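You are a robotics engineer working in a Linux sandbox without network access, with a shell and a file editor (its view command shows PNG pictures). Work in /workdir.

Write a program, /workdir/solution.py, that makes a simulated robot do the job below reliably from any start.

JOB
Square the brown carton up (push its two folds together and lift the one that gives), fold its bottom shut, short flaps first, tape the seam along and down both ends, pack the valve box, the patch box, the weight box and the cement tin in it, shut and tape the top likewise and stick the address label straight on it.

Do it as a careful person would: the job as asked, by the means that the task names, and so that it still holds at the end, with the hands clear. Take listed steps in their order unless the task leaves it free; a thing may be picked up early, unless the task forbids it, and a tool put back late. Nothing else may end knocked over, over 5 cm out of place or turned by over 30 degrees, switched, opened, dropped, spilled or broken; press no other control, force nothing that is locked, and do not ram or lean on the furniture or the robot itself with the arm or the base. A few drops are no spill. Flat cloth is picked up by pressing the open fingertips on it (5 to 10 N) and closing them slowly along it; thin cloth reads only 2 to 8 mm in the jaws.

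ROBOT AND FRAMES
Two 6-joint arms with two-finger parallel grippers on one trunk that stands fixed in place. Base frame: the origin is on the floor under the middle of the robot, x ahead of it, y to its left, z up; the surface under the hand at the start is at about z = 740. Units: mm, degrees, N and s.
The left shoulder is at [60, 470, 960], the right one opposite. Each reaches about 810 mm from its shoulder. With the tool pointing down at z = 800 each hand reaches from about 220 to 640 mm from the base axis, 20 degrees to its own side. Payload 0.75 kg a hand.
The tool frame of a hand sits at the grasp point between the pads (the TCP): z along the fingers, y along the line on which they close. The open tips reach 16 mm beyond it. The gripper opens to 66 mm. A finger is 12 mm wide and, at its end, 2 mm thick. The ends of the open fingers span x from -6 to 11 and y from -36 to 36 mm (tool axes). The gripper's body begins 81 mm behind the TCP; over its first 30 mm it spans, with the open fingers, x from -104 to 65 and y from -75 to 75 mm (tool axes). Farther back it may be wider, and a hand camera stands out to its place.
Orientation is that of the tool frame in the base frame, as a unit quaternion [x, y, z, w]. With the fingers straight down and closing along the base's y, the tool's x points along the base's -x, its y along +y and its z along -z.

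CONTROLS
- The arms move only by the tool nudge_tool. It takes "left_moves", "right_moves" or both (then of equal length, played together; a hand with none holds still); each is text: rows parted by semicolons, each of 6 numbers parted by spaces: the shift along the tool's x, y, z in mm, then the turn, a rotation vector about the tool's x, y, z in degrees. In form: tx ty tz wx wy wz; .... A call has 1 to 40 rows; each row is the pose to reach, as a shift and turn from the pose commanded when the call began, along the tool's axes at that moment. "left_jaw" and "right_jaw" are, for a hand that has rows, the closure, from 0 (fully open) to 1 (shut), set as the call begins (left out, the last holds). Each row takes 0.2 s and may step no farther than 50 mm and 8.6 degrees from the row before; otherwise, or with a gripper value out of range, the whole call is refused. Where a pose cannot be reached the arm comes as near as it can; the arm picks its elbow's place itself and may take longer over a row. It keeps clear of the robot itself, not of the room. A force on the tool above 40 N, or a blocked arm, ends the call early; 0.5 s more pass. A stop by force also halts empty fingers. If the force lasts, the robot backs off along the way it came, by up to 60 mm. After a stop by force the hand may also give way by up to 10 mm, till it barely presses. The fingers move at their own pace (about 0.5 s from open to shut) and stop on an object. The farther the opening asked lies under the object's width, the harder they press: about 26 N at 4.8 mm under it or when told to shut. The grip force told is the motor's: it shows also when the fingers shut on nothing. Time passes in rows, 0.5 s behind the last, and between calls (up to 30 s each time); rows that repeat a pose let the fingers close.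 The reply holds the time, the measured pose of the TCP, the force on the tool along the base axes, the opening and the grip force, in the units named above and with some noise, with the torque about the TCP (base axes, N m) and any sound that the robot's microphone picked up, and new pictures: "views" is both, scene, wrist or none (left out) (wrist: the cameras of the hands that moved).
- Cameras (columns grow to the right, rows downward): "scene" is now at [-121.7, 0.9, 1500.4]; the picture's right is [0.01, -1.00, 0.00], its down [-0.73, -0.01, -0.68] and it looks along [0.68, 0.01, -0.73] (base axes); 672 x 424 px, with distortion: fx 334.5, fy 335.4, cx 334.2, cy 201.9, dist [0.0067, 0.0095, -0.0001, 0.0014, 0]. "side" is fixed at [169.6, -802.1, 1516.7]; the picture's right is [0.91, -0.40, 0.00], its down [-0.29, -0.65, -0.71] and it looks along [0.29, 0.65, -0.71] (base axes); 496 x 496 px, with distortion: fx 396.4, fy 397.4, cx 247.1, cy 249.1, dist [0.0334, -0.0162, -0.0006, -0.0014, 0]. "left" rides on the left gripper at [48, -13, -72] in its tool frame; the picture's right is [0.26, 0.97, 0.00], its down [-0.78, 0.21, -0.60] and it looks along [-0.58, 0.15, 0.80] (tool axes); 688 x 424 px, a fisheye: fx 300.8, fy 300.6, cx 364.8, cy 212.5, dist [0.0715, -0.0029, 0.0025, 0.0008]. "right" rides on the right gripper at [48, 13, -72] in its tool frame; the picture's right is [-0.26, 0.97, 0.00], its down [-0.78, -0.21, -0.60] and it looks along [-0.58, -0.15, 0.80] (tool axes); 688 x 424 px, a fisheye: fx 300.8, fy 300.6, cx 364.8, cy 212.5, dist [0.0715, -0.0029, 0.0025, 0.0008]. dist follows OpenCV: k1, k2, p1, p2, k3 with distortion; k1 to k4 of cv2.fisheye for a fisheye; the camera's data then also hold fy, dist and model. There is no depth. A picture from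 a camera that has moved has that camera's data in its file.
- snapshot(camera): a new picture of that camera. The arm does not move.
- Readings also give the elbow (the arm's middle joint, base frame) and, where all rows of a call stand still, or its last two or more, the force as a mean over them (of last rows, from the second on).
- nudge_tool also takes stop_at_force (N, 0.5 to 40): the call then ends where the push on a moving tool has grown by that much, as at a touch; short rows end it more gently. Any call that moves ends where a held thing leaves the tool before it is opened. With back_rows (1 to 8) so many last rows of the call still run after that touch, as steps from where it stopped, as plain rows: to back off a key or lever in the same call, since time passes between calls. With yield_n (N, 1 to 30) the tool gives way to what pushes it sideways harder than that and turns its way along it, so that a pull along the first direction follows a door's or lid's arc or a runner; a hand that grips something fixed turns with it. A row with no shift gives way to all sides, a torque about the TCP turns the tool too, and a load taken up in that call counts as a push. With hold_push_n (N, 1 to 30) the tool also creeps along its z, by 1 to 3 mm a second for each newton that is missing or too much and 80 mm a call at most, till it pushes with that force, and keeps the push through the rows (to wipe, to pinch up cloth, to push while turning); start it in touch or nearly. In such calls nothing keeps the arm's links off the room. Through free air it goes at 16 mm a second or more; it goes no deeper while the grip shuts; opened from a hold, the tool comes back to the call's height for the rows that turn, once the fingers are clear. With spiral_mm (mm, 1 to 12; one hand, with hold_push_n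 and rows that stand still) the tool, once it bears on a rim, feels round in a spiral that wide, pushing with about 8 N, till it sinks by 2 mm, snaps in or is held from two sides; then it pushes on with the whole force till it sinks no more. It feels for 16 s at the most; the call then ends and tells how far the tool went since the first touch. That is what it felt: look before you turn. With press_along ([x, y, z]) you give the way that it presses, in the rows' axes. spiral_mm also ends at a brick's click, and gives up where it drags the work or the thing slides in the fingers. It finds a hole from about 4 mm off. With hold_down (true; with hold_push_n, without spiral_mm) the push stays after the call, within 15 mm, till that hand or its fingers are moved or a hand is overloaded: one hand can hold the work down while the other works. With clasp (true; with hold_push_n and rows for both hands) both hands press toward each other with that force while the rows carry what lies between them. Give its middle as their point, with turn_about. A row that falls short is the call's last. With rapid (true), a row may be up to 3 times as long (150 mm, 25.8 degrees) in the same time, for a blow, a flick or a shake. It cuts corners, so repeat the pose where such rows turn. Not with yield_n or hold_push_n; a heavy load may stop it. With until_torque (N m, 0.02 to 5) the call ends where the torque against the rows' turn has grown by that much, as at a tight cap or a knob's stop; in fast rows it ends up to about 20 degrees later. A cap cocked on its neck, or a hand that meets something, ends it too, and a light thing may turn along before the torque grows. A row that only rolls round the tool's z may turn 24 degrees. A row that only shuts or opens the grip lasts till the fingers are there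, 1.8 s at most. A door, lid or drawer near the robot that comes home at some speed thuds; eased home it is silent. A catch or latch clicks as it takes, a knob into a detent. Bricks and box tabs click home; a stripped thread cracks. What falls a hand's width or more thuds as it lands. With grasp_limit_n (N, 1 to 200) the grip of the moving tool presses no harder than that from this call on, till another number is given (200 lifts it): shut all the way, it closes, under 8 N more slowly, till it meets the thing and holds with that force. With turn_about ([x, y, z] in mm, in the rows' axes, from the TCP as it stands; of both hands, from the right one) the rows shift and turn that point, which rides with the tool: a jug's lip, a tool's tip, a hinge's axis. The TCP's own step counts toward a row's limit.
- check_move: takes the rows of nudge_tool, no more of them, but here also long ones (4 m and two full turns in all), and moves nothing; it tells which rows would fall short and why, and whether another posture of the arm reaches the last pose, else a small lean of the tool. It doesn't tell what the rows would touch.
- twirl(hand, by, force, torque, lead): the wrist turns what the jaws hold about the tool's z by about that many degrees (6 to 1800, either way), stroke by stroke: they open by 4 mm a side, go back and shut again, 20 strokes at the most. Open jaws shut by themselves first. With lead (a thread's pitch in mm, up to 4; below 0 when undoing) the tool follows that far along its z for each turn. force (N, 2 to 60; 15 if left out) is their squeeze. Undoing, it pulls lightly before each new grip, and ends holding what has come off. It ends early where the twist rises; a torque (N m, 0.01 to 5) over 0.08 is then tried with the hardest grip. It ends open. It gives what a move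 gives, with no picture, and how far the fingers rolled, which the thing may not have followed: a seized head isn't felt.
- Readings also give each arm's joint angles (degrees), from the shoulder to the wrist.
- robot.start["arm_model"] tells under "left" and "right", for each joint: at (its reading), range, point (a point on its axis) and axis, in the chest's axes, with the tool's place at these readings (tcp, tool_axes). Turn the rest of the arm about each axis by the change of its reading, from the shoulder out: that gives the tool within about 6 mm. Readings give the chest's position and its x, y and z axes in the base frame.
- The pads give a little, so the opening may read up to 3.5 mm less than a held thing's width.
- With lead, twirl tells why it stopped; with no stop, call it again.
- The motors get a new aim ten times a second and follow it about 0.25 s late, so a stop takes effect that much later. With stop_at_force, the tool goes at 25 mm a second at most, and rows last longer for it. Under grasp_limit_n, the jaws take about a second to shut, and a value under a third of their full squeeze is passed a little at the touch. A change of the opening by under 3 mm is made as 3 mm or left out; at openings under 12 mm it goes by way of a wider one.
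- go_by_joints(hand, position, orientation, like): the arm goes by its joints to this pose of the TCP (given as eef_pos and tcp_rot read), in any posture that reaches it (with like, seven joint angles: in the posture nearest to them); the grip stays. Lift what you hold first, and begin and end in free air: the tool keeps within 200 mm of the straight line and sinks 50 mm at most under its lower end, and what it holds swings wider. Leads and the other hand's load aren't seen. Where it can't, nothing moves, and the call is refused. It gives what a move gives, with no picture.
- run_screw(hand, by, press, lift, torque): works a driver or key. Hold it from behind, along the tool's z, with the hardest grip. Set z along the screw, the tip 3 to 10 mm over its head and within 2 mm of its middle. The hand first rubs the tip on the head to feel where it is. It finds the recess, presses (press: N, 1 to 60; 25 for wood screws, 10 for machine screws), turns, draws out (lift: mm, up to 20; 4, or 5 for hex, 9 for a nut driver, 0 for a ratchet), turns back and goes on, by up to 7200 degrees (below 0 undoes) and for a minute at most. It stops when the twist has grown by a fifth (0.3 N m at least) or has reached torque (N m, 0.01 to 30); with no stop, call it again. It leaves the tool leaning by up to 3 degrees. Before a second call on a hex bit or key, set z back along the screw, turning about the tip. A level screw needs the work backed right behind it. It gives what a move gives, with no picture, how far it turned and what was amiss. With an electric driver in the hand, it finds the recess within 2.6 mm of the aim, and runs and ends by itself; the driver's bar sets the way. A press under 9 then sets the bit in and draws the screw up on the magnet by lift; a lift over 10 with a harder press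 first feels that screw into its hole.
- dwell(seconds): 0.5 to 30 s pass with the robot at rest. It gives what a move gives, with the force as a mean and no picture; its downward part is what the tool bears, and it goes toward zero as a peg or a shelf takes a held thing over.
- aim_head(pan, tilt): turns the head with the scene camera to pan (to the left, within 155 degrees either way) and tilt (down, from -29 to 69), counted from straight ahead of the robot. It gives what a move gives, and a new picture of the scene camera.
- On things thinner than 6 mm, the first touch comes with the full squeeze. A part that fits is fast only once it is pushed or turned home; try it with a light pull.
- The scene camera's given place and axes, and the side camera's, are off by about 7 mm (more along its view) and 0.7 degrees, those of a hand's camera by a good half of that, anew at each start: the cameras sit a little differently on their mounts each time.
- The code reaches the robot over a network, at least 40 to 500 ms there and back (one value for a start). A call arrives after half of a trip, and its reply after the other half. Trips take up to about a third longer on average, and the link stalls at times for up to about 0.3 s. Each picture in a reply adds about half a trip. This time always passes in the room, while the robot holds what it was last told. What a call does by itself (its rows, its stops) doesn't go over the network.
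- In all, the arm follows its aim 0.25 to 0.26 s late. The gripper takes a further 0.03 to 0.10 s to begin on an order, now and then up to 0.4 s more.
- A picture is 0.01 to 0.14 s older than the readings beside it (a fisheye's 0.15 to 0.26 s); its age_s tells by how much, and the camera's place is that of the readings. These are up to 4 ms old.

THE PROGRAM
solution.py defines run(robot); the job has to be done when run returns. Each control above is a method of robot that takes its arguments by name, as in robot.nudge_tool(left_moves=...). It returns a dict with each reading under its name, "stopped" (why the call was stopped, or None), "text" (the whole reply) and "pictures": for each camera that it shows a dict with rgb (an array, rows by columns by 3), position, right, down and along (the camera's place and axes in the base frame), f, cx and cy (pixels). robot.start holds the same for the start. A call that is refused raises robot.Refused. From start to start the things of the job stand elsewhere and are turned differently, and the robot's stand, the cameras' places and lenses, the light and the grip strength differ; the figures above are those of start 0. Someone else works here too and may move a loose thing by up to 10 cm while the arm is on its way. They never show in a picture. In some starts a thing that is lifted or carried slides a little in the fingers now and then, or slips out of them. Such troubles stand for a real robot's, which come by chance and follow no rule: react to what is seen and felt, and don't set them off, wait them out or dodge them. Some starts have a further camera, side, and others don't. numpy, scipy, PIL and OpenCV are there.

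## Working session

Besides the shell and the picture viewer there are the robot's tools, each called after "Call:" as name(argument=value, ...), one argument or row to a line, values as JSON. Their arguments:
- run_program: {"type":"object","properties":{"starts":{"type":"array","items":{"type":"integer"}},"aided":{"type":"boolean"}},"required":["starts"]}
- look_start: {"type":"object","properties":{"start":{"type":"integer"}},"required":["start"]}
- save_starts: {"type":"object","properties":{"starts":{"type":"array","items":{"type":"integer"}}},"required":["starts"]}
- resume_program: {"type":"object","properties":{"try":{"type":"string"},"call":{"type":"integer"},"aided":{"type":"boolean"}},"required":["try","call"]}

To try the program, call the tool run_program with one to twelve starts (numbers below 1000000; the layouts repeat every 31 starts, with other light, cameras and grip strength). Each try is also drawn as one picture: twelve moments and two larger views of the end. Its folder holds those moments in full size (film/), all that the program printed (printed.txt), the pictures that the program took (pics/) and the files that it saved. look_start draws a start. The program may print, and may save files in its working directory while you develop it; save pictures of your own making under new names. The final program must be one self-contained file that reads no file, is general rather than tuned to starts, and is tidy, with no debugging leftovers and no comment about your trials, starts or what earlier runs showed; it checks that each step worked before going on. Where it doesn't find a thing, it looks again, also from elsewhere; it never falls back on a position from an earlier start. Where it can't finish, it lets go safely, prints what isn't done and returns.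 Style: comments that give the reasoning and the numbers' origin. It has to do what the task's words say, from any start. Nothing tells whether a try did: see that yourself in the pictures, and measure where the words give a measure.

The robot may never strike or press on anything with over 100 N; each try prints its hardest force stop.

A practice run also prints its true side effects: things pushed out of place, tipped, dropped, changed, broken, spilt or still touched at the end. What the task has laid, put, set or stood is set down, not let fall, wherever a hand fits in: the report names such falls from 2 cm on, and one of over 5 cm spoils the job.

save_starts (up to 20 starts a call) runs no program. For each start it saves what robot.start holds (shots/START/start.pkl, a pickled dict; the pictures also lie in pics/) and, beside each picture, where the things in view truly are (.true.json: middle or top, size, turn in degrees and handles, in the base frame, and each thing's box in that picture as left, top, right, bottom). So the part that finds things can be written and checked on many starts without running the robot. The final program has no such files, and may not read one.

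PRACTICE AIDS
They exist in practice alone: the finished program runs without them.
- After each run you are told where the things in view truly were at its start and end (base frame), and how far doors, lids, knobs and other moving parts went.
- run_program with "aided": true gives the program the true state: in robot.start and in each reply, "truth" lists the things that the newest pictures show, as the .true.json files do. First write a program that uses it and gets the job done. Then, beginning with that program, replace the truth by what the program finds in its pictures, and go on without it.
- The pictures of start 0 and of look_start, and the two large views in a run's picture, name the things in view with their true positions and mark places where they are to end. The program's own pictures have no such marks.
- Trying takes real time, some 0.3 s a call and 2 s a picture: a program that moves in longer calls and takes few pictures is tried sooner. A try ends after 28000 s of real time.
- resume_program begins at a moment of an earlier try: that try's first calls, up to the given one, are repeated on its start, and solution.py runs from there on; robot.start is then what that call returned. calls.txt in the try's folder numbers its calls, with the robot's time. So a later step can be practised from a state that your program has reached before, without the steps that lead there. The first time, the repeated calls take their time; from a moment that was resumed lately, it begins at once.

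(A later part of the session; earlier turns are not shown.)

```bash
cd /workdir; cat src/c_robot.py; cat build.py; cat lg.sh
```

```text
# ---------------------------------------------------------------- self-calibration
# The wrists' readings are off by degrees and the cameras sit a little askew. Both stay so for the whole job,
# so they are found once: the rays to a feature that two pictures share have to meet.

# Hand poses for it (x, y off the middle, z, lean ahead, lean inward, roll), varied so that every joint turns.
# The bench lies to the right, so the middle is at y = -60.
SURVEY = ((330, 330, 960, 0.0, 0.0, -60), (450, 340, 930, 0.6, 0.1, 0), (460, 200, 1000, 0.5, 0.9, 60),
          (300, 170, 930, 0.1, 0.7, -50), (380, 150, 1010, 0.0, 0.3, 40), (500, 280, 980, 0.9, 0.4, -40),
          (300, 360, 900, 0.3, 0.7, 70), (400, 260, 900, -0.1, 0.0, 10))
# Most features lie on the picture board. The head's pan and tilt bring it into each part of its picture, which tells
# a shift of the camera from a turn. The last pair is kept for the work.
HEAD_SURVEY = ((26, 30), (-42, 30), (-8, 16), (-8, 52))
# Unknowns, with the spreads that the robot's description gives: joints and camera mount of each arm, head camera.
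ARM_SPREAD = [0.7] * 3 + [4.0] * 3 + [4.0] * 3 + [0.3] * 3
SPREAD = np.array(ARM_SPREAD + ARM_SPREAD + [6.0] * 3 + [0.6] * 3)
FIRST = {L: 0, R: 12, "scene": 24}


def survey_pose(hand, k):
    x, y, z, ahead, inward, roll = SURVEY[k]
    m = MIRROR[hand]
    return pose((x, -m * y - 60, z), axes(vec(ahead, m * inward, -1), Y) @ rot(Z, m * roll))


def true_camera(errors, name, given, q):
    e = errors[FIRST[name]:]
    if name == "scene":
        return given @ pose(e[:3], rotv(e[3:6]))
    return fk(name, q + e[:6]) @ inv(fk(name, q)) @ given @ pose(e[6:9], rotv(e[9:12]))


def shared_features(views):
    """For features seen in two pictures: the pictures' numbers and the rays in the cameras' axes."""
    sift = cv2.SIFT_create(1500, contrastThreshold=0.02)
    found = []
    for view in views:
        points, words = sift.detectAndCompute(cv2.cvtColor(view.rgb, cv2.COLOR_RGB2GRAY), None)
        found.append((view.ray([p.pt for p in points]) @ view.pose[:3, :3], words))
    shared = []
    for i, j in itertools.combinations(range(len(views)), 2):
        pairs = [a for a, b in cv2.BFMatcher().knnMatch(found[i][1], found[j][1], k=2) if a.distance < 0.75 * b.distance]
        a, b = found[i][0][[p.queryIdx for p in pairs]], found[j][0][[p.trainIdx for p in pairs]]
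        # A feature that stays put in the picture is on the hand itself.
        keep = (a[:, 2] > 0.3) & (b[:, 2] > 0.3) & (np.linalg.norm(a - b, axis=1) > 0.01)
        a, b = a[keep], b[keep]
        if len(a) >= 15:
            agree = cv2.findEssentialMat(a[:, :2] / a[:, 2:], b[:, :2] / b[:, 2:], np.eye(3), cv2.RANSAC, 0.999, 0.004)[1]
            keep = [] if agree is None else np.flatnonzero(agree.ravel())
            if len(keep) >= 12:
                shared += [(i, j, a[k], b[k]) for k in keep[::1 + len(keep) // 80]]
    if len(shared) < 500:
        raise Trouble("too few features to calibrate by")
    return [np.array(column) for column in zip(*shared)]


def calibrate(shots):
    """shots: (camera, view as given, joint readings). Returns the errors and the median miss in pixels."""
    first, second, rays_a, rays_b = shared_features([view for _, view, _ in shots])

    def misses(errors):
        c = np.array([true_camera(errors, name, view.pose, q) for name, view, q in shots])
        a = np.einsum("nij,nj->ni", c[first, :3, :3], rays_a)
        b = np.einsum("nij,nj->ni", c[second, :3, :3], rays_b)
        base = c[second, :3, 3] - c[first, :3, 3]
        na, nb = np.cross(base, a), np.cross(base, b)
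        return 300 * np.sum(na * b, 1) / np.sqrt(np.sum(na * na + nb * nb, 1))

    errors = np.zeros(len(SPREAD))
    # False matches count for less and less.
    for scale, bound in ((8.0, np.arcsinh), (4.0, np.tanh), (1.0, np.tanh)):
        errors = least_squares(lambda e: np.r_[scale * bound(misses(e) / scale), 0.7 * e / SPREAD], errors, max_nfev=20).x
    return errors, float(np.median(np.abs(misses(errors))))


# ---------------------------------------------------------------- the robot

OPEN = 66.0
TIP = 16.0      # the fingertips reach this far beyond the TCP
# The hand cameras' nominal places; only used to aim them.
CAMERA = {hand: pose((48, 13 * m, -72), axes((-0.58, -0.15 * m, 0.80), vec(-0.78, -0.21 * m, -0.60))) for hand, m in MIRROR.items()}


def tips(point, along, mount):
    """The tool pose with its fingertips at point, its fingers along a direction and its wide mount toward another."""
    r = axes(along, x=-np.asarray(mount, float))
    return pose(np.asarray(point, float) - TIP * r[:, 2], r)


def eye_at(hand, eye, target, down):
    """The tool pose whose camera is at eye and has target 17 degrees above its axis, well clear of the fingers."""
    return pose(eye, axes(np.subtract(target, eye), np.asarray(down, float)) @ rot(X, -17)) @ inv(CAMERA[hand])


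def softness(hand, q):
    """Per joint: how far it sags, and by how much friction holds it back (degrees, fitted to readings of free moves)."""
    elbow, wrist, tool = links(hand, q)
    shoulder, out = SHOULDER[hand], rot(Z, MIRROR[hand] * q[0])[:, 0]
    masses = (elbow + wrist) / 2 + wrist + 110 * tool[:3, 2]
    on_shoulder = ((shoulder + elbow) / 2 + masses - 3 * shoulder) @ out / 1000
    on_elbow = (masses - 2 * elbow) @ out / 1000
    return vec(0, 1.55 * on_shoulder, 0.7 * on_elbow, 0, 0, 0), vec(0.2, 0.62 + 0.5 * abs(on_shoulder), 0.46, 0.3, 0.3, 0.3)


class Arm:
    """aim is the true pose that is wanted; told is what the controller got, with sag, friction and errors allowed for."""

    def __init__(self, hand):
        self.hand = hand
        self.side, self.bias = np.zeros(6), np.zeros(6)
        self.jaw, self.load, self.load_width, self.adrift = OPEN, None, 0.0, True
        self.q = self.pose = self.read = self.aim = self.told = self.force = self.width = None

    def take(self, reply):
        h = self.hand
        self.read = pose(reply[h + "_eef_pos"], Rotation.from_quat(reply[h + "_tcp_rot"]).as_matrix())
        self.q = np.delete(np.array(reply[h + "_joint angles"], float), 2) + ZERO[h]
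        self.pose = fk(h, self.q)
        self.force, self.width = np.array(reply[h + "_ft_force"], float), reply[h + "_grip_width"]

    def carry(self, balls):
        """Notes that the jaws hold something. balls: its shape in the tool's frame."""
        self.load, self.load_width = balls, self.width

    def lag(self, way):
        """By how many mm the hand trails its aim in that direction; the arm gives 0.4 to 2 mm for each newton."""
        return (self.aim - self.pose)[:3, 3] @ unit(way)

    def halt(self):
        """The controller's aim is now near where the hand has got to; only a joint move makes it known exactly again."""
        self.aim, self.told, self.bias, self.adrift = self.pose.copy(), self.read.copy(), np.zeros(6), True

    def aimed_joints(self):
        q = ik(self.hand, self.aim, self.q)
        return self.q if q is None else q

    def order(self, q, before):
        """The joint readings to ask for, so that the arm gets from before to q."""
        self.side = np.clip(self.side + (q - before) / 0.15, -1, 1)
        self.bias = self.bias * np.exp(-np.abs(q - before).max() / 40)
        sag, friction = softness(self.hand, q)
        return q - ZERO[self.hand] - sag + self.side * friction + self.bias


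class Bot:
    def __init__(self, robot):
        self.robot = robot
        self.arm = {hand: Arm(hand) for hand in (L, R)}
        self.errors = np.zeros(len(SPREAD))
        self.casts = {}
        self.reply, self.heard = None, []
        self.take(robot.start)
        for arm in self.arm.values():
            arm.halt()

    def take(self, reply):
        self.reply = reply
        self.heard += re.findall(r"\w+", " ".join(re.findall(r"heard:(.*)", reply.get("text", ""))))
        for arm in self.arm.values():
            if arm.hand + "_eef_pos" in reply:
                arm.take(reply)
            # After any stop the controller holds both arms where they are.
            if reply.get("stopped"):
                arm.halt()

    def call(self, control, **arguments):
        try:
            self.take(getattr(self.robot, control)(**arguments))
        except self.robot.Refused as refusal:
            raise Trouble(f"{control} was refused: {refusal}") from None
        stopped = str(self.reply.get("stopped") or "")
        for hand, arm in self.arm.items():
            if arm.load is not None and (arm.width < arm.load_width - 12 or f"{hand} hand): the held thing left" in stopped):
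                arm.load = None
                raise Trouble(f"the {hand} hand has lost what it held")
        if stopped:
            raise Trouble(f"a move was {stopped}")
        short = re.findall(r"(left|right) hand out of reach", self.reply.get("text", "")) if control == "nudge_tool" else []
        for hand in short:
            self.arm[hand].halt()
        if short:
            raise Trouble(f"the {short[0]} arm fell short")

    def jump(self, hand, q):
        """Goes by the joints: the only way to bend the wrist the other way."""
        arm = self.arm[hand]
        order = arm.order(q, arm.q)
        told = fk(hand, order)
        self.call("go_by_joints", hand=hand, position=told[:3, 3].tolist(), like=np.insert(order, 2, 0).tolist(),
                  orientation=Rotation.from_matrix(told[:3, :3]).as_quat().tolist())
        arm.aim, arm.told, arm.adrift = fk(hand, q), told, False

    def send(self, paths, jaws=None, rest=0, **options):
        """Plays the hands' poses together, one a row, and then rests for some rows. jaws: openings in mm."""
        count = max(map(len, paths.values())) + rest
        paths = {hand: (list(path) + [path[-1]] * count)[:count] for hand, path in paths.items()}
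        orders = {}
        for hand, path in paths.items():
            arm = self.arm[hand]
            first = arm.aimed_joints()
            joints = follow(hand, path, first)
            if joints is None:
                raise Trouble(f"the {hand} arm can't reach {path[-1][:3, 3].round()}")
            orders[hand] = [arm.told] + [fk(hand, arm.order(q, before)) for before, q in zip([first] + joints, joints)]
        for hand, opening in (jaws or {}).items():
            self.arm[hand].jaw = opening
            options[hand + "_jaw"] = float(np.clip(1 - opening / OPEN, 0, 1))
        rows = []
        for k in range(count):
            parts = max(len(between(order[k], order[k + 1], 49, 8.4)) for order in orders.values())
            rows += [(k, {hand: blend(order[k], order[k + 1], (i + 1) / parts) for hand, order in orders.items()}) for i in range(parts)]
        for begin in range(0, len(rows), 40):
            batch = rows[begin:begin + 40]
            for hand in paths:
                arm = self.arm[hand]
                steps = [inv(arm.told) @ row[hand] for _, row in batch]
                options[hand + "_moves"] = ";".join(" ".join(f"{v:.3f}" for v in (*t[:3, 3], *logr(t[:3, :3]))) for t in steps)
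                arm.told, arm.aim = batch[-1][1][hand], paths[hand][batch[-1][0]]
            self.call("nudge_tool", **options)

    def move(self, goals, mm=30, deg=6, **options):
        """Straight lines to a pose, or through a list of them; the hands pass their corners together."""
        goals = {hand: [self.arm[hand].aim] + (goal if isinstance(goal, list) else [goal]) for hand, goal in goals.items()}
        paths = {hand: [] for hand in goals}
        for k in range(1, max(map(len, goals.values()))):
            legs = {hand: (goal[min(k, len(goal)) - 1], goal[min(k, len(goal) - 1)]) for hand, goal in goals.items()}
            count = max(len(between(a, b, mm, deg)) for a, b in legs.values())
            for hand, (a, b) in legs.items():
                paths[hand] += [blend(a, b, (i + 1) / count) for i in range(count)]
        self.send(paths, **options)

    def shift(self, shifts, **options):
        self.move({hand: shifted(self.arm[hand].aim, d) for hand, d in shifts.items()}, **options)

    def settle(self, *hands):
        """Makes up for what friction has left. Only for hands in free air: in touch it would press."""
        for hand in hands:
            arm = self.arm[hand]
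            miss = arm.aimed_joints() - arm.q
            off = np.abs(miss) > 0.12
            arm.bias = arm.bias + miss * (off & (miss * arm.side > 0))
            arm.side = np.where(off, np.sign(miss), arm.side)
        self.send({hand: [self.arm[hand].aim] for hand in hands}, rest=1)

    def press(self, steps, gives, most=12):
        """Moves hands on step by step till each trails by its give, or reads 30 N: at 40 the controller would stop."""
        def bears(hand):
            arm = self.arm[hand]
            return arm.lag(steps[hand]) > (gives[hand] if norm(arm.force) < 30 else 2)

        for _ in range(most):
            steps = {hand: step for hand, step in steps.items() if not bears(hand)}
            if not steps:
                return
            self.shift(steps, mm=3)
        raise Trouble("a hand meets nothing where it should")

    def grip(self, jaws, rows=4, **options):
        self.send({hand: [self.arm[hand].aim] * rows for hand in jaws}, jaws, **options)

    def raw_view(self, camera):
        self.call("snapshot", camera=camera)
        return View(self.reply["pictures"][camera])

    def see(self, camera="scene"):
        view = self.raw_view(camera)
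        view.pose = true_camera(self.errors, camera, view.pose, self.arm[camera].q - ZERO[camera] if camera in self.arm else None)
        view.tone = view.tone - self.casts[camera]
        return view

    def survey(self):
        for hand, arm in self.arm.items():
            self.jump(hand, arm.q)
        shots = []
        for k in range(len(SURVEY)):
            self.send({hand: joint_line(hand, arm.aimed_joints(), ik(hand, survey_pose(hand, k), arm.q))
                       for hand, arm in self.arm.items()}, rest=2)
            shots += [(hand, self.raw_view(hand), arm.q) for hand, arm in self.arm.items()]
            for pan, tilt in HEAD_SURVEY * (k == 1):
                self.call("aim_head", pan=pan, tilt=tilt)
                shots.append(("scene", self.raw_view("scene"), None))
        pickle.dump([(n, {k: x for k, x in vars(v).items() if k != "tone"}, q) for n, v, q in shots], open("shots.pkl", "wb"))  # dev
        self.errors, miss = calibrate(shots)
        if miss > 1.0:
            raise Trouble("the cameras' pictures don't agree")
        for hand, arm in self.arm.items():
            zero, aimed = self.errors[FIRST[hand]:][:6], arm.aimed_joints()
            ZERO[hand], arm.q, arm.aim = zero, arm.q + zero, fk(hand, aimed + zero)
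            arm.pose = fk(hand, arm.q)
        for name, view, q in shots:
            view.pose = true_camera(self.errors, name, view.pose, q)
        self.casts = {camera: colour_cast([view for name, view, _ in shots if name == camera]) for camera in FIRST}


def joint_line(hand, a, b):
    """The tool's poses while the joints go evenly from a to b, a row apart."""
    fine = [fk(hand, a + (b - a) * k / 12) for k in range(13)]
    count = max(1, math.ceil(12 * max(max(d / 42, r / 7.5) for d, r in map(gap, fine, fine[1:]))), math.ceil(np.abs(b - a).max() / 12))
    return [fk(hand, a + (b - a) * (k + 1) / count) for k in range(count)]
# build.py final | build.py dev [stop=K] [from=RUN[_start]:STAGE] [exp=file] [letgo=1]
import sys,glob,pickle,base64,zlib,re
src=''.join(open(f).read() for f in sorted(glob.glob('/workdir/src/*.py')))
opt=dict(a.split('=') for a in sys.argv[2:])
if sys.argv[1]=='final':
    # lines that end in "# dev" are logging for development only
    src=''.join(l for l in src.splitlines(True) if not l.rstrip().endswith('# dev'))
else:
    res=None
    if 'from' in opt:
        r,k=opt['from'].split(':'); d=glob.glob('/workdir/runs/%s*'%r); assert len(d)==1,d
        b=open('%s/stage%02d.pkl'%(d[0],int(k)),'rb').read(); res=base64.b64encode(zlib.compress(b))
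        print('resume try',d[0].split('/')[-1],'call',pickle.loads(b)[1])
    src+=open('/workdir/devtail.py').read()+'RESUME = %r\nSTOP = %s\nLETGO = %s\nTRIES = %s\n'%(res,opt.get('stop',99),opt.get('letgo',0),opt.get('tries',4))
    if 'exp' in opt: src+=open(opt['exp']).read()
open('/workdir/solution.py','w').write(src); compile(src,'solution.py','exec'); print(len(src.splitlines()),'lines')
#!/bin/bash
# lg.sh run [pattern] [width]
cat /workdir/runs/$1*/log.txt | grep -v "nudge_tool *heard" | grep -E "${2:-.}" | sed "s/ [lrfk][bt]=-\?[0-9]*\b//g; s/  */ /g; s/\[ /[/g; s/\. / /g" | cut -c1-${3:-150}
```

```bash
cd /workdir; sed -n 268,295p src/g_job.py; cat devtail.py; cat src/e_room.py | sed -n 100,231p
```

```text
        rep("at good", [L])  # dev
        del self.room.solids[name]
        # Enough for the heaviest good, and gentle on the boxes.
        bot.grip({L: 0}, 7, grasp_limit_n=15)
        rep("gripped", [L])  # dev
        if not good.size[1] - 12 < arm.width < good.opening - 3:
            raise Trouble(f"the {name} isn't in the jaws")
        arm.carry(placed(inv(grasp), good_balls(good)))
        self.carried = good, grasp, bend
        bot.move({L: path[3]}, mm=16)
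        return goal

    def release(self):
        self.bot.arm[L].load = None
        self.bot.grip({L: self.carried[0].opening})
        self.carried = None

    def set_down(self, there):
        bot, (_, grasp, bend) = self.bot, self.carried
        tool = there.frame @ grasp
        bot.travel(L, [shifted(tool, 80 * Z), tool], bend)
        bot.move({L: shifted(tool, 15 * Z)}, mm=16)
        bot.settle(L)
        bot.move({L: shifted(tool, -3 * Z)}, mm=6)
        rep("put", [L])  # dev
        self.release()
        bot.move({L: taking(tool)[1::-1]}, mm=20)
        self.note_good(there)


# ======== development harness (not part of the final program)
import base64, pickle, time, traceback, zlib
np.set_printoptions(precision=1, suppress=True, linewidth=220)
LOG = open("log.txt", "w")
def log(*a):
    print("#%d" % Spy.n, *a, file=LOG); LOG.flush()
class Spy:
    n = 0; T = {}
    def __init__(s, robot):
        s.r = robot; s.start = robot.start; s.Refused = robot.Refused; s.note(robot.start)
    def note(s, o):
        if o.get("pictures") and "truth" in o:
            Spy.T = {t["name"] + ("2" if t["name"] == "spare tape roll" and t["centre"][1] < -100 else ""): t for t in o["truth"]}
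            pickle.dump(Spy.T, open("truth%03d.pkl" % Spy.n, "wb"))
    def __getattr__(s, name):
        def f(**k):
            try: o = getattr(s.r, name)(**k)
            except s.r.Refused as e:
                log("REFUSED", name, str(e)[:200]); raise
            Spy.n += 1; s.note(o)
            extra = [l for l in o["text"].split("\n") if not l.startswith(("t:", "left_", "right_", "chest", "head", "left joints", "right joints", "taken", "stop", "picture", "scene", "left:", "right:"))]
            if extra or o.get("stopped"): log(name, str(o.get("stopped") or "")[:90], " | ".join(extra)[:200], *([o[h + "_ft_force"] for h in (L, R)] if o.get("stopped") else []))
            return o
        return f
def freeze(o):
    if isinstance(o, (Spy, View)): return None
    if isinstance(o, dict): return {k: freeze(v) for k, v in o.items() if k != "reply"}
    if type(o) in (list, tuple): return type(o)(freeze(v) for v in o)
    if type(o).__name__ in globals() and hasattr(o, "__dict__"): return {"__class__": type(o).__name__, **freeze(vars(o))}
    return o
def thaw(o):
    if isinstance(o, dict):
        d = {k: thaw(v) for k, v in o.items() if k != "__class__"}
        if "__class__" not in o: return d
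        c = globals()[o["__class__"]]; x = c.__new__(c); vars(x).update(d); return x
    if type(o) in (list, tuple): return type(o)(thaw(v) for v in o)
    return o
def truth_carton(T):
    th = None
    for n, s in (("left", 1), ("right", 1), ("back", -1)):
        t = T.get("brown carton %s wall" % n)
        if t: th = t["now"] if s > 0 else 180 - t["now"]
    if th is None: th = 90
    c, s = cos(th), sin(th)
    v = vec(-c, s, 0); n = vec(s, c, 0)
    mid = {"front": -85 * v - 1.75 * Y, "back": 85 * v + 1.75 * Y, "left": 120 * X + 1.75 * n, "right": -120 * X - 1.75 * n}
    a, b = [], []
    for k, m in mid.items():
        t = T.get("brown carton" if k == "front" else "brown carton %s wall" % k)
        if t: a.append(m); b.append(t["centre"])
        for e, sg in (("top", 1), ("bottom", -1)):
            t = T.get("brown carton %s %s flap" % (k, e))
            if t: a.append(m + sg * Z * (51 if k in ("front", "back") else 47)); b.append(t["pivot"])
    if len(a) < 3: return None, th
    a, b = np.array(a), np.array(b, float)
    r = Rotation.align_vectors(b - b.mean(0), a - a.mean(0))[0].as_matrix()
    return pose(b.mean(0) - r @ a.mean(0), r), th
def carton_words():
    T = Spy.T; K, th = truth_carton(T)
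    if K is None: return "no carton in truth"
    fl = " ".join("%s%s=%d" % (k[0] if k != "back" else "k", e[0], T["brown carton %s %s flap" % (k, e)]["now"]) for e in ("bottom", "top") for k in ("left", "right", "front", "back") if "brown carton %s %s flap" % (k, e) in T)
    return "K %s yaw %.1f l_z %.2f h_z %.2f th %.0f %s" % (K[:3, 3], wrap(yaw_of(K) - 90, 180), K[2, 0], K[2, 2], th, fl)
def rep(tag="", hands=(L, R)):
    for h in hands:
        a = JOB.bot.arm[h]
        log(tag, h[0], "at", a.pose[:3, 3], "err", a.pose[:3, 3] - a.aim[:3, 3], logr(a.pose[:3, :3] @ a.aim[:3, :3].T), "F", a.force, "w", a.width)
def kt(tag=""):
    JOB.bot.see(); log(tag, carton_words())
_see = Bot.see
def see(self, camera="scene"):
    v = _see(self, camera)
    cv2.imwrite("s%03d_%s.png" % (Spy.n, camera), v.rgb[:, :, ::-1])
    pickle.dump(({k: x for k, x in vars(v).items() if k not in ("rgb", "tone")}, self.casts[camera], {h: a.pose for h, a in self.arm.items()}), open("s%03d_%s.pkl" % (Spy.n, camera), "wb"))
    return v
Bot.see = see
_print = print
def print(*a, **k):
    if "file" not in k: log("PRINT", *a)
    _print(*a, **k)
def run(robot):
    global JOB
    spy = Spy(robot); first = 0
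    if RESUME:
        first, Spy.n, zero, state = pickle.loads(zlib.decompress(base64.b64decode(RESUME)))
        ZERO.update(zero); JOB = thaw(state); JOB.bot.robot = spy; vars(JOB).setdefault("skew", 0); vars(JOB).setdefault("shut", False); first > 14 and setattr(JOB, "taping_spot", at_level(shifted(JOB.taping_spot, max(0, 400 - JOB.taping_spot[0, 3]) * X), ON_BOTTOM)); [vars(a).setdefault("adrift", False) for a in JOB.bot.arm.values()]; JOB.bot.heard = []; JOB.bot.take(robot.start)
    else:
        JOB = Job(spy)
    steps = JOB.steps()
    names = [w for w, _ in steps]
    for k in range(first, len(steps)):
        if k >= STOP: break
        t0 = time.process_time()
        try:
            JOB.attempt(steps[k][1], TRIES)
        except Exception as e:
            log("FAILED", k, names[k], repr(e), [(f.name, f.lineno) for f in traceback.extract_tb(e.__traceback__)][1:])
            _print("FAILED", k, names[k], repr(e)[:200])
            if isinstance(e, Trouble) and LETGO: JOB.let_go()
            return
        log("=== done", k, names[k], "cpu %.0f" % (time.process_time() - t0), "t", JOB.bot.reply.get("t"))
        pickle.dump((k + 1, Spy.n, dict(ZERO), freeze(JOB)), open("stage%02d.pkl" % (k + 1), "wb"))
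    _print("reached step", min(STOP, len(steps)))
    if "experiment" in globals():
        try: experiment(JOB)
        except Exception as e:
            log("FAILED experiment", repr(e), [(f.name, f.lineno) for f in traceback.extract_tb(e.__traceback__)][1:])
        pickle.dump((min(STOP, len(steps)), Spy.n, dict(ZERO), freeze(JOB)), open("stage99.pkl", "wb"))
                x, miss = fit_outline(view, view.pixel(points), lambda x: ring(*x, 54, (TABLE, TABLE + 48)), [middle], 99)
                if miss < 9:
                    middle, radius = x, 57
                self.solids["spares"].append(Solid(level(*middle, 0), (-radius, -radius, 0), (radius, radius, 50), radius))


def aside(q, bend):
    """The wrist 1300 mm up and near the shoulder: there the hand clears the open carton however it is turned."""
    return np.r_[10, -15, 95, q[3], math.copysign(bend, q[4]), q[5]]


def detours(hand, q):
    """Postures to pass through on the way to or from q: lifted, drawn in, and aside with the wrist bent either way."""
    lifted = [ik(hand, shifted(fk(hand, q), (-back, 0, up)), q) for back, up in ((0, 70), (0, 160), (60, 160), (100, 260))]
    drawn_in = [np.r_[q[0], shoulder, 95, aside(q, bend)[3:]] for shoulder in (-15, -35) for bend in (q[4], 90)]
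    found = lifted + drawn_in + [q - vec(0, 20, 0, 0, 0, 0), aside(q, q[4]), aside(q, 25)]
    return [p for p in found if p is not None and p[4] * q[4] > 0 and slack_of_joints(hand, p) > 0] + [aside(q, 25) * (1, 1, 1, 1, -1, 1)]


class Mover(Bot):
    """The robot in its room: it finds ways that touch nothing."""

    def __init__(self, robot):
        super().__init__(robot)
        self.room = Room()

    def room_for(self, hand, q):
        """How near the arm comes to anything, the bench and the other arm included."""
        balls = arm_balls(self.arm[hand], q)
        other = self.arm[R if hand == L else L]
        others = arm_balls(other, other.q)
        apart = np.linalg.norm(balls[:, None, :3] - others[:, :3], axis=2) - balls[:, 3:] - others[:, 3]
        return min(self.room.clearance(balls), apart.min(), np.min(balls[:, 2] - balls[:, 3]) - TABLE)

    def over_stand(self, hand, tool):
        """Whether the hand clears the stand at that pose, also by the controller's own reckoning and margin."""
        arm = self.arm[hand]
        q = ik(hand, tool, arm.q)
        return q is not None and all(self.room.clearance(hand_balls(hand, [t], arm.width), only=("stand",)) > margin
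                                     for t, margin in ((tool, 10), (fk(hand, q - ZERO[hand] - softness(hand, q)[0]), 34)))

    def route(self, hand, start, goal):
        """The shortest chain of postures that leaves 25 mm of room, or else nearly as much as there is at its ends."""
        stops = [start, goal] + detours(hand, start) + detours(hand, goal)
        far = np.abs(np.array(stops)[:, None] - stops).max(2)

        @functools.cache
        def room(i, j):
            a, b = stops[i], stops[j]
            # The controller picks the way on which the wrist bends over; it is only sure where no other joint moves.
            if a[4] * b[4] < 0 and np.delete(a - b, 4).any():
                return -999
            return min(self.room_for(hand, a + (b - a) * s) for s in np.linspace(0, 1, 2 + int(far[i, j] // 4)))

        most = min(25, room(0, 0) - 3, room(1, 1) - 3)
        for wanted in (most, min(most, 12), min(most, 5)):
            queue, reached = [(0, 0, [0])], set()
            while queue:
                _, length, way = heapq.heappop(queue)
                last = way[-1]
                if last not in reached and (last == 0 or room(way[-2], last) >= wanted):
                    if last == 1:
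                        return [stops[k] for k in way]
                    reached.add(last)
                    for k in set(range(len(stops))) - reached:
                        heapq.heappush(queue, (length + far[last, k] + far[k, 1], length + far[last, k] + 10, way + [k]))
        raise Trouble(f"no free way for the {hand} arm")

    def go(self, hand, goal):
        """To the joint angles goal."""
        arm = self.arm[hand]
        if arm.adrift:
            self.jump(hand, arm.q)
        route = self.route(hand, arm.aimed_joints(), goal)
        poses = []
        for a, b in zip(route, route[1:]):
            if a[4] * b[4] > 0:
                poses += joint_line(hand, a, b)
            else:
                self.send({hand: poses})
                self.jump(hand, b)
                poses = []
        self.send({hand: poses})

    def travel(self, hand, path, bend=None):
        """To the first of the poses, in a posture that carries through all of them."""
        now = self.arm[hand].q
        options = [(slack, q) for slack, q in ways(hand, path, bend) if slack > -2]
        if not options:
            raise Trouble(f"the {hand} arm can't reach {path[0][:3, 3].round()}")
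        self.go(hand, max(options, key=lambda o: min(o[0], 10) - 0.01 * np.abs(o[1] - now).sum())[1])

    def clear_off(self, *hands):
        """High up and out of the head camera's view of the bench."""
        for hand in hands:
            self.go(hand, aside(self.arm[hand].aimed_joints(), 45))

    def back_off(self, hand):
        """Out of touch after trouble, as far as the arm reaches. A level hand may be round a flap, and first draws
        back; any other goes straight up, as it would drag the carton otherwise."""
        arm = self.arm[hand]
        if arm.load is None and arm.jaw == 0:
            self.grip({hand: min(OPEN, arm.width + 20)})
        for way in [-35 * arm.aim[:3, 2]] * bool(arm.aim[2, 2] > -0.5) + [max(0, 1060 - arm.aim[2, 3]) * Z]:
            poses = between(arm.aim, shifted(arm.aim, way), 12)
            while poses and (ease(hand, poses, arm.q[4]) < -1 or self.room.clearance(hand_balls(hand, poses[-1:]), only=("stand",)) < 0):
                poses.pop()
            if poses:
                self.send({hand: poses})

    def look_from(self, hand, eyes, spot):
        """The hand's picture of a spot, from the first of the eyes that there are reach and room for, or None."""
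        def margin(tool):
            return min(ease(hand, [tool]), self.room.clearance(hand_balls(hand, [tool])) - 10)

        for eye in eyes:
            tool = max((eye_at(hand, eye, spot, (cos(roll), sin(roll), 0)) for roll in range(0, 360, 30)), key=margin)
            if margin(tool) > 5:
                self.travel(hand, [tool])
                self.grip({hand: OPEN}, 3)
                return self.see(hand)
        return None

    def views(self, hand, spots):
        """The head's picture; then, for as long as more are asked for, the hand's from over each spot (x, y)."""
        self.clear_off(hand)
        yield self.see()
        for spot in (vec(*spot, TABLE) for spot in spots):
            home = unit((SHOULDER[hand] - spot) * (1, 1, 0))
            view = self.look_from(hand, [spot + 340 * Z + off * home for off in (20, 70, 120, 170, 220)], spot)
            if view is not None:
                yield view
```

```bash
cd /workdir; ./lg.sh 106_start1 "again|stopped|force|put" 260 | head -40; ./lg.sh 104_start2 "again|stopped|force" 260 | head
```

```text
#55 put l at [506.4 224.3 786.8] err [1.4 -0.7 5.8] [-0.3 -0.3 -0.2] F [5.3 -2 13 ] w 48.6
#70 put l at [475 123.1 762.3] err [-0 3.1 -1.7] [0.3 0.1 -0.4] F [0.7 2.1 11.7] w 50.7
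#257 === done 8 put the gun back and check the bottom's tape cpu 2 t None
#310 nudge_tool stopped in row 2 (left hand): the force on the tool passed its limit at 40 N (the readings [-1.1, 4.5, -1.1] [-1.9, -1.7, -3.6]
#310 PRINT again: a move was stopped in row 2 (left hand): the force on the tool passed its limit at 40 N (the readings are from after the stop); the commanded pose is now the measured one [('pack', 2400), ('settle', 765), ('send', 741)]
#318 put l at [322.4 268.7 771.9] err [-0.3 0.4 2.3] [-0.3 -0.2 0.3] F [-1.8 1.2 14.9] w 47.0
#338 put l at [400.4 -101 788.7] err [1 -0.3 1.6] [-0.3 0.1 0 ] F [2.1 -6.1 4.5] w 46.9
#374 put l at [360.6 -12.8 783.8] err [-0.2 -0.5 1.5] [0.2 -0.4 -0 ] F [2.5 -5.1 7.2] w 50.7
#395 put l at [303.9 -28.4 780.9] err [0.8 0.4 0.2] [0 -0.1 0.1] F [3.4 -3.4 5.5] w 44.4
#419 put l at [330.2 -114.9 799.5] err [-0.1 -0.8 6.5] [-0.7 0 0.3] F [1.9 -4.6 9 ] w 48.4
#570 === done 18 put the gun back and check the top's tape cpu 2 t None
#346 nudge_tool stopped in row 2 (left hand): the force on the tool passed its limit at 40 N (the readings [-2.5, 6.0, 0.6] [0.4, -0.2, -0.5]
#346 PRINT again: a move was stopped in row 2 (left hand): the force on the tool passed its limit at 40 N (the readings are from after the stop); the commanded pose is now the measured one [('pack', 2367), ('settle', 765), ('send', 741)]
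#536 nudge_tool stopped in row 16 (right hand): the held thing left the tool; the commanded pose is now th [-1.5, 3.1, 2.8] [3.8, -0.1, 4.0]
#536 PRINT again: the right hand has lost what it held [('lay_tape', 2218), ('take_gun', 2156), ('move', 752)]
#623 PRINT again: the tape gun isn't seen in the hand [('lay_tape', 2235), ('tape_wall', 2199), ('hover', 2194)]
#688 PRINT again: the right arm can't reach [437 -379 978.] [('lay_tape', 2221), ('travel', 1191)]
```

```bash
cd /workdir; ls runs/106_start1 | grep -v "^s[0-9]\|truth\|stage"; grep -n "^ *30[4-9]\|^ *31[0-2]" runs/106_start1/calls.txt | cut -c1-420; ./lg.sh 106_start1 "^#(29[0-9]|30[0-9]|31[0-2]) " 220
```

```text
calls.txt
film.png
log.txt
printed.txt
solution.py
304:304 741.7 s nudge_tool
305:305 744.5 s nudge_tool
306:306 746.5 s nudge_tool
307:307 750.8 s nudge_tool
308:308 752.2 s nudge_tool
309:309 756.2 s nudge_tool
310:310 757.6 s nudge_tool
311:311 759.2 s nudge_tool
312:312 760.4 s nudge_tool
#292 turned False {180: (array([353.8, -55 , 18.9]), 0.51), 0: (array([352.2, -56.2, 18.8]), 0.55), 90: (array([326.2, -66.8, 20.5]), 0.4)}
#292 === done 9 turn the carton over cpu 3 t None
#295 standing [352.4 -56 18.9 2.1 0 -1.8 -1.7 1.4] 0.55 no carton in truth
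#300 valve box (85, 48, 42) [324.6 268.7] 13 ('err', array([7.6, -1.3]), -1, 0)
#304 at good l at [325.6 265.5 772.4] err [3 -2.8 -0.2] [-0.6 -0.4 -0 ] F [-4.9 3.1 5.3] w 60.8
#305 gripped l at [325.9 264.7 772.2] err [3.2 -3.6 -0.4] [-0.6 -0.3 -0.1] F [-2.7 1.1 4.4] w 46.9
#310 nudge_tool stopped in row 2 (left hand): the force on the tool passed its limit at 40 N (the readings [-1.1, 4.5, -1.1] [-1.9, -1.7, -3.6]
#310 PRINT again: a move was stopped in row 2 (left hand): the force on the tool passed its limit at 40 N (the readings are from after the stop); the commanded pose is now the measured one [('pack', 2400), ('settle', 765
#312 seam hold [44.1 -69.5 2.9]
```

```bash
cd /workdir; sed -n 2394,2403p runs/106_start1/solution.py; sed -n 2361,2368p runs/104_start2/solution.py; grep -n "SLOTS" -A12 src/f_moves.py | head -70; ./lg.sh 104_start2 "^#3(3[5-9]|4[0-9]) " 220
```

```text
            self.set_down(self.take(name, lambda good: self.parking(good, self.top)))
            self.slide_to(self.packing_spot, UPRIGHT)
        path = self.take(name, lambda good: self.packing(good, self.top))
        bot.travel(L, path)
        bot.settle(L)
        bot.move({L: [path[1], shifted(path[2], 25 * Z)]}, mm=14)
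        bot.settle(L)
        bot.move({L: shifted(path[2], -2 * Z)}, mm=6, rest=1)
        rep("put", [L])  # dev
        self.release()
            self.set_down(self.take(name, lambda good: self.parking(good, self.top)))
            self.slide_to(self.packing_spot, UPRIGHT)
        path = self.take(name, lambda good: self.packing(good, self.top))
        bot.travel(L, path)
        bot.settle(L)
        bot.move({L: [path[1], shifted(path[2], 25 * Z)]}, mm=14)
        bot.settle(L)
        bot.move({L: shifted(path[2], -2 * Z)}, mm=6, rest=1)
221:SLOTS = {VALVE: (33, -54, 30), PATCH: (33, 38, 6), WEIGHT: (-33, 38, 6), TIN: (-33, -54, 30)}
222-
223-
224-def packing_path(top, good, grasp):
225-    """From over the flaps at the left end, till the good's lowest edge is on the floor, which is two cards thick."""
226:    across, along, slant = SLOTS[good.name]
227-    turn = top[:3, :3] @ rot(Y, -math.copysign(17, across)) @ axes(lean(slant, -Y), x=Y)
228-    corners = at(inv(grasp), good.corners) @ turn.T
229-    tool = pose((*(at(top, (across, along, 0)) - corners.mean(0))[:2], TABLE + 7 - corners[:, 2].min()), turn)
230-    over = pose(at(top, (0, 25, tool[2, 3] + 210 - top[2, 3])), top[:3, :3] @ axes(lean(max(slant, 20), -Y), x=Y))
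231-    return [over, shifted(tool, 80 * Z), tool]
232-
233-
234-def good_balls(good):
235-    a, b, h = good.size
236-    if good.round:
237-        return points_as_balls(ring(0, 0, 15, (10, h - 10), 8), 10)
238-    return points_as_balls(grid(np.linspace(8 - a / 2, a / 2 - 8, 5), np.linspace(8 - b / 2, b / 2 - 8, 3), (8, h - 8)), 9)
#336 valve box (85, 48, 42) [310.9 315 ] 45 ('err', array([3.9, 1 ]), 1, 0)
#340 at good l at [308.3 314.1 770.6] err [-1.1 0.6 -2.1] [-0 0.4 0.1] F [-0.7 -0.8 3.7] w 61.1
#341 gripped l at [308.6 314.6 770.6] err [-0.8 1.1 -2.1] [-0 0.4 0.2] F [-0.7 -0.2 8.1] w 46.8
#346 nudge_tool stopped in row 2 (left hand): the force on the tool passed its limit at 40 N (the readings [-2.5, 6.0, 0.6] [0.4, -0.2, -0.5]
#346 PRINT again: a move was stopped in row 2 (left hand): the force on the tool passed its limit at 40 N (the readings are from after the stop); the commanded pose is now the measured one [('pack', 2367), ('settle', 765
#348 seam hold [42.8 -69.7 -0.5]
```

```bash
cd /workdir; sed -n 1,99p src/e_room.py; cat peek.py; cat t21.py | head -30
```

```text
# ---------------------------------------------------------------- what is where, and keeping clear of it

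# The hand as balls (x, y, z, radius in the tool's frame), from the sizes given and from pictures of it.
# A finger thickens from 2 mm at its end to 42 mm; its balls are (x, how far outside the pad, z, radius).
FINGER = [(x, out, z, r) for out, z, r in ((0, 13, 3), (3.5, 2, 4.5), (6.5, -12, 7)) for x in (-3, 8)] + [(2, 10, -32, 12), (0, 14, -58, 18)]
BODY = [(50, 0, -98, 16), (-45, 0, -112, 22), (-83, 0, -113, 22), (0, 0, -135, 38), (0, 0, -190, 40)]
# The gun with its roll, in its own frame.
GUN_BALLS = np.array([(0, 0, 0, 27), (-40, 22, 0, 30), (-105, 59, 0, 58), (-150, 10, 0, 30), (-230, 33, 0, 22), (-280, 33, 0, 22)], float)


def placed(t, balls):
    return np.column_stack([at(t, balls[:, :3]), balls[:, 3]])


def hand_balls(hand, poses, opening=OPEN):
    own = [(x, s * (opening / 2 + out), z, r) for s in (1, -1) for x, out, z, r in FINGER] + BODY + [(50, 13 * MIRROR[hand], -76, 16)]
    # The fingers' carriages stand out beyond their rail as they open.
    own += [(x, s * max(41, 27 + opening / 2), -96, 16) for x in (-10, 10) for s in (-1, -0.5, 0, 0.5, 1)]
    return np.vstack([placed(t, np.array(own, float)) for t in poses])


def arm_balls(arm, q):
    elbow, wrist, tool = links(arm.hand, q)
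    forearm = [(*(elbow + s * (wrist - elbow)), 42) for s in np.linspace(0, 0.85, 6)] + [(*wrist_motor(arm.hand, q), 32)]
    return np.vstack([forearm, hand_balls(arm.hand, [tool], arm.jaw)] + ([] if arm.load is None else [placed(tool, arm.load)]))


def points_as_balls(points, radius=0.0):
    return np.column_stack([points, np.full(len(points), radius)])


class Solid:
    """An upright box in a frame, from corner low to corner high, with its upright edges rounded by round_by."""

    def __init__(self, frame, low, high, round_by=0.0):
        self.into = inv(frame @ pose(np.add(low, high) / 2))
        self.half = np.subtract(high, low) / 2 - (round_by, round_by, 0)
        self.round_by = round_by

    def clearance(self, balls):
        d = np.abs(at(self.into, balls[:, :3])) - self.half
        flat = np.hypot(*np.maximum(d[:, :2], 0).T) + np.minimum(d[:, :2].max(1), 0) - self.round_by
        away = np.hypot(np.maximum(flat, 0), np.maximum(d[:, 2], 0)) + np.minimum(np.maximum(flat, d[:, 2]), 0)
        return float(np.min(away - balls[:, 3], initial=999))


def good_solid(good):
    a, b, h = good.size
    return Solid(good.frame, (-a / 2, -b / 2, 0), (a / 2, b / 2, h), a / 2 * good.round)


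def carton_solid(top, above):
    return Solid(top, (-95, -130, TABLE - top[2, 3]), (95, 130, above))


def gun_solids(frame):
    return [Solid(frame, (-159, 5, -29), (-51, 113, 29), 54), Solid(frame, (-295, 20, -29), (-160, 46, 18)),
            Solid(frame, (-180, -12, -29), (12, 32, 26))]


def feeder_solids(label):
    return [Solid(label, (-34, -60, -75), (86, 60, 2)), Solid(label, (-58, -39, -3), (0, 39, 2))]


class Room:
    """solids holds a list of Solid under each name."""

    def __init__(self):
        self.front = self.left = None
        self.solids = {"stand": [Solid(np.eye(4), (-400, -900, 0), (STAND_EDGE, 900, STAND_TOP))]}

    def clearance(self, balls, skip=(), only=None):
        names = [name for name in only or self.solids if name in self.solids and name not in skip]
        return min((solid.clearance(balls) for name in names for solid in self.solids[name]), default=999.0)

    def map_bench(self, view, known):
        """Finds the bench's front and left edges, and whatever else stands on it. known: point clouds to leave out."""
        xs, ys = np.arange(190, 670, 5.0), np.arange(-950, 750, 5.0)
        pixels = view.pixel(grid(xs, ys, [TABLE])).reshape(len(xs), len(ys), 2)
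        wood = colour_mask(view, "wood").astype(np.uint8)
        for points in known:
            cv2.fillConvexPoly(wood, cv2.convexHull(view.pixel(points).round().astype(np.int32)), 1)
        bare = (view.read(pixels, wood) > 0) & view.holds(pixels)
        bare = cv2.morphologyEx(bare.astype(np.uint8), cv2.MORPH_OPEN, disc(5)) > 0
        # The top's front face is wood too, and seems to add a little.
        self.front = np.median(xs[bare[:, np.abs(ys + 200) < 300].argmax(0)]) + 5
        self.left = np.median(ys[::-1][bare[xs > self.front + 20, ::-1].argmax(1)])
        # The picture board and the stock cartons stand at the bench's back; nothing of the job lies as far.
        self.solids["back"] = [Solid(np.eye(4), (self.front + 422, -1200, 0), (1200, 900, 1150))]
        taken = ~bare & (xs > self.front + 20)[:, None] & (ys < self.left - 15) & (ys > self.left - 1280)
        taken = cv2.morphologyEx(cv2.morphologyEx(taken.astype(np.uint8), cv2.MORPH_OPEN, disc(5)), cv2.MORPH_CLOSE, disc(9))
        self.solids["spares"] = []
        for contour in cv2.findContours(taken, cv2.RETR_EXTERNAL, cv2.CHAIN_APPROX_NONE)[0]:
            if cv2.contourArea(contour) > 80:
                points = np.column_stack([xs[contour[:, 0, 1]], ys[contour[:, 0, 0]], np.full(len(contour), TABLE)])
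                middle, radius = cv2.minEnclosingCircle(np.float32(points[:, :2]))
                # A patch includes the bench that the thing hides; a spare roll of tape is taken at its real size.
import cv2
def run(robot):
    print("\n".join(l for l in robot.start["text"].split("\n") if l.startswith(("left_e","right_e","left_j","right_j","left_ft","right_ft","left_wr","right_wr")))[:900])
    for c in ("scene","left","right","side"):
        try: cv2.imwrite("p_%s.png"%c,robot.snapshot(camera=c)["pictures"][c]["rgb"][:,:,::-1])
        except Exception as e: pass
exec(open('t0.py').read())
tail=open('devtail.py').read()
exec(tail[tail.index('def thaw'):tail.index('def truth_carton')])
def job(d,k):
    first,n,zero,state=pickle.load(open(glob.glob(f'runs/{d}*/stage{k:02d}.pkl')[0],'rb')); ZERO.update(zero); return thaw(state)
def log(*a): pass
```

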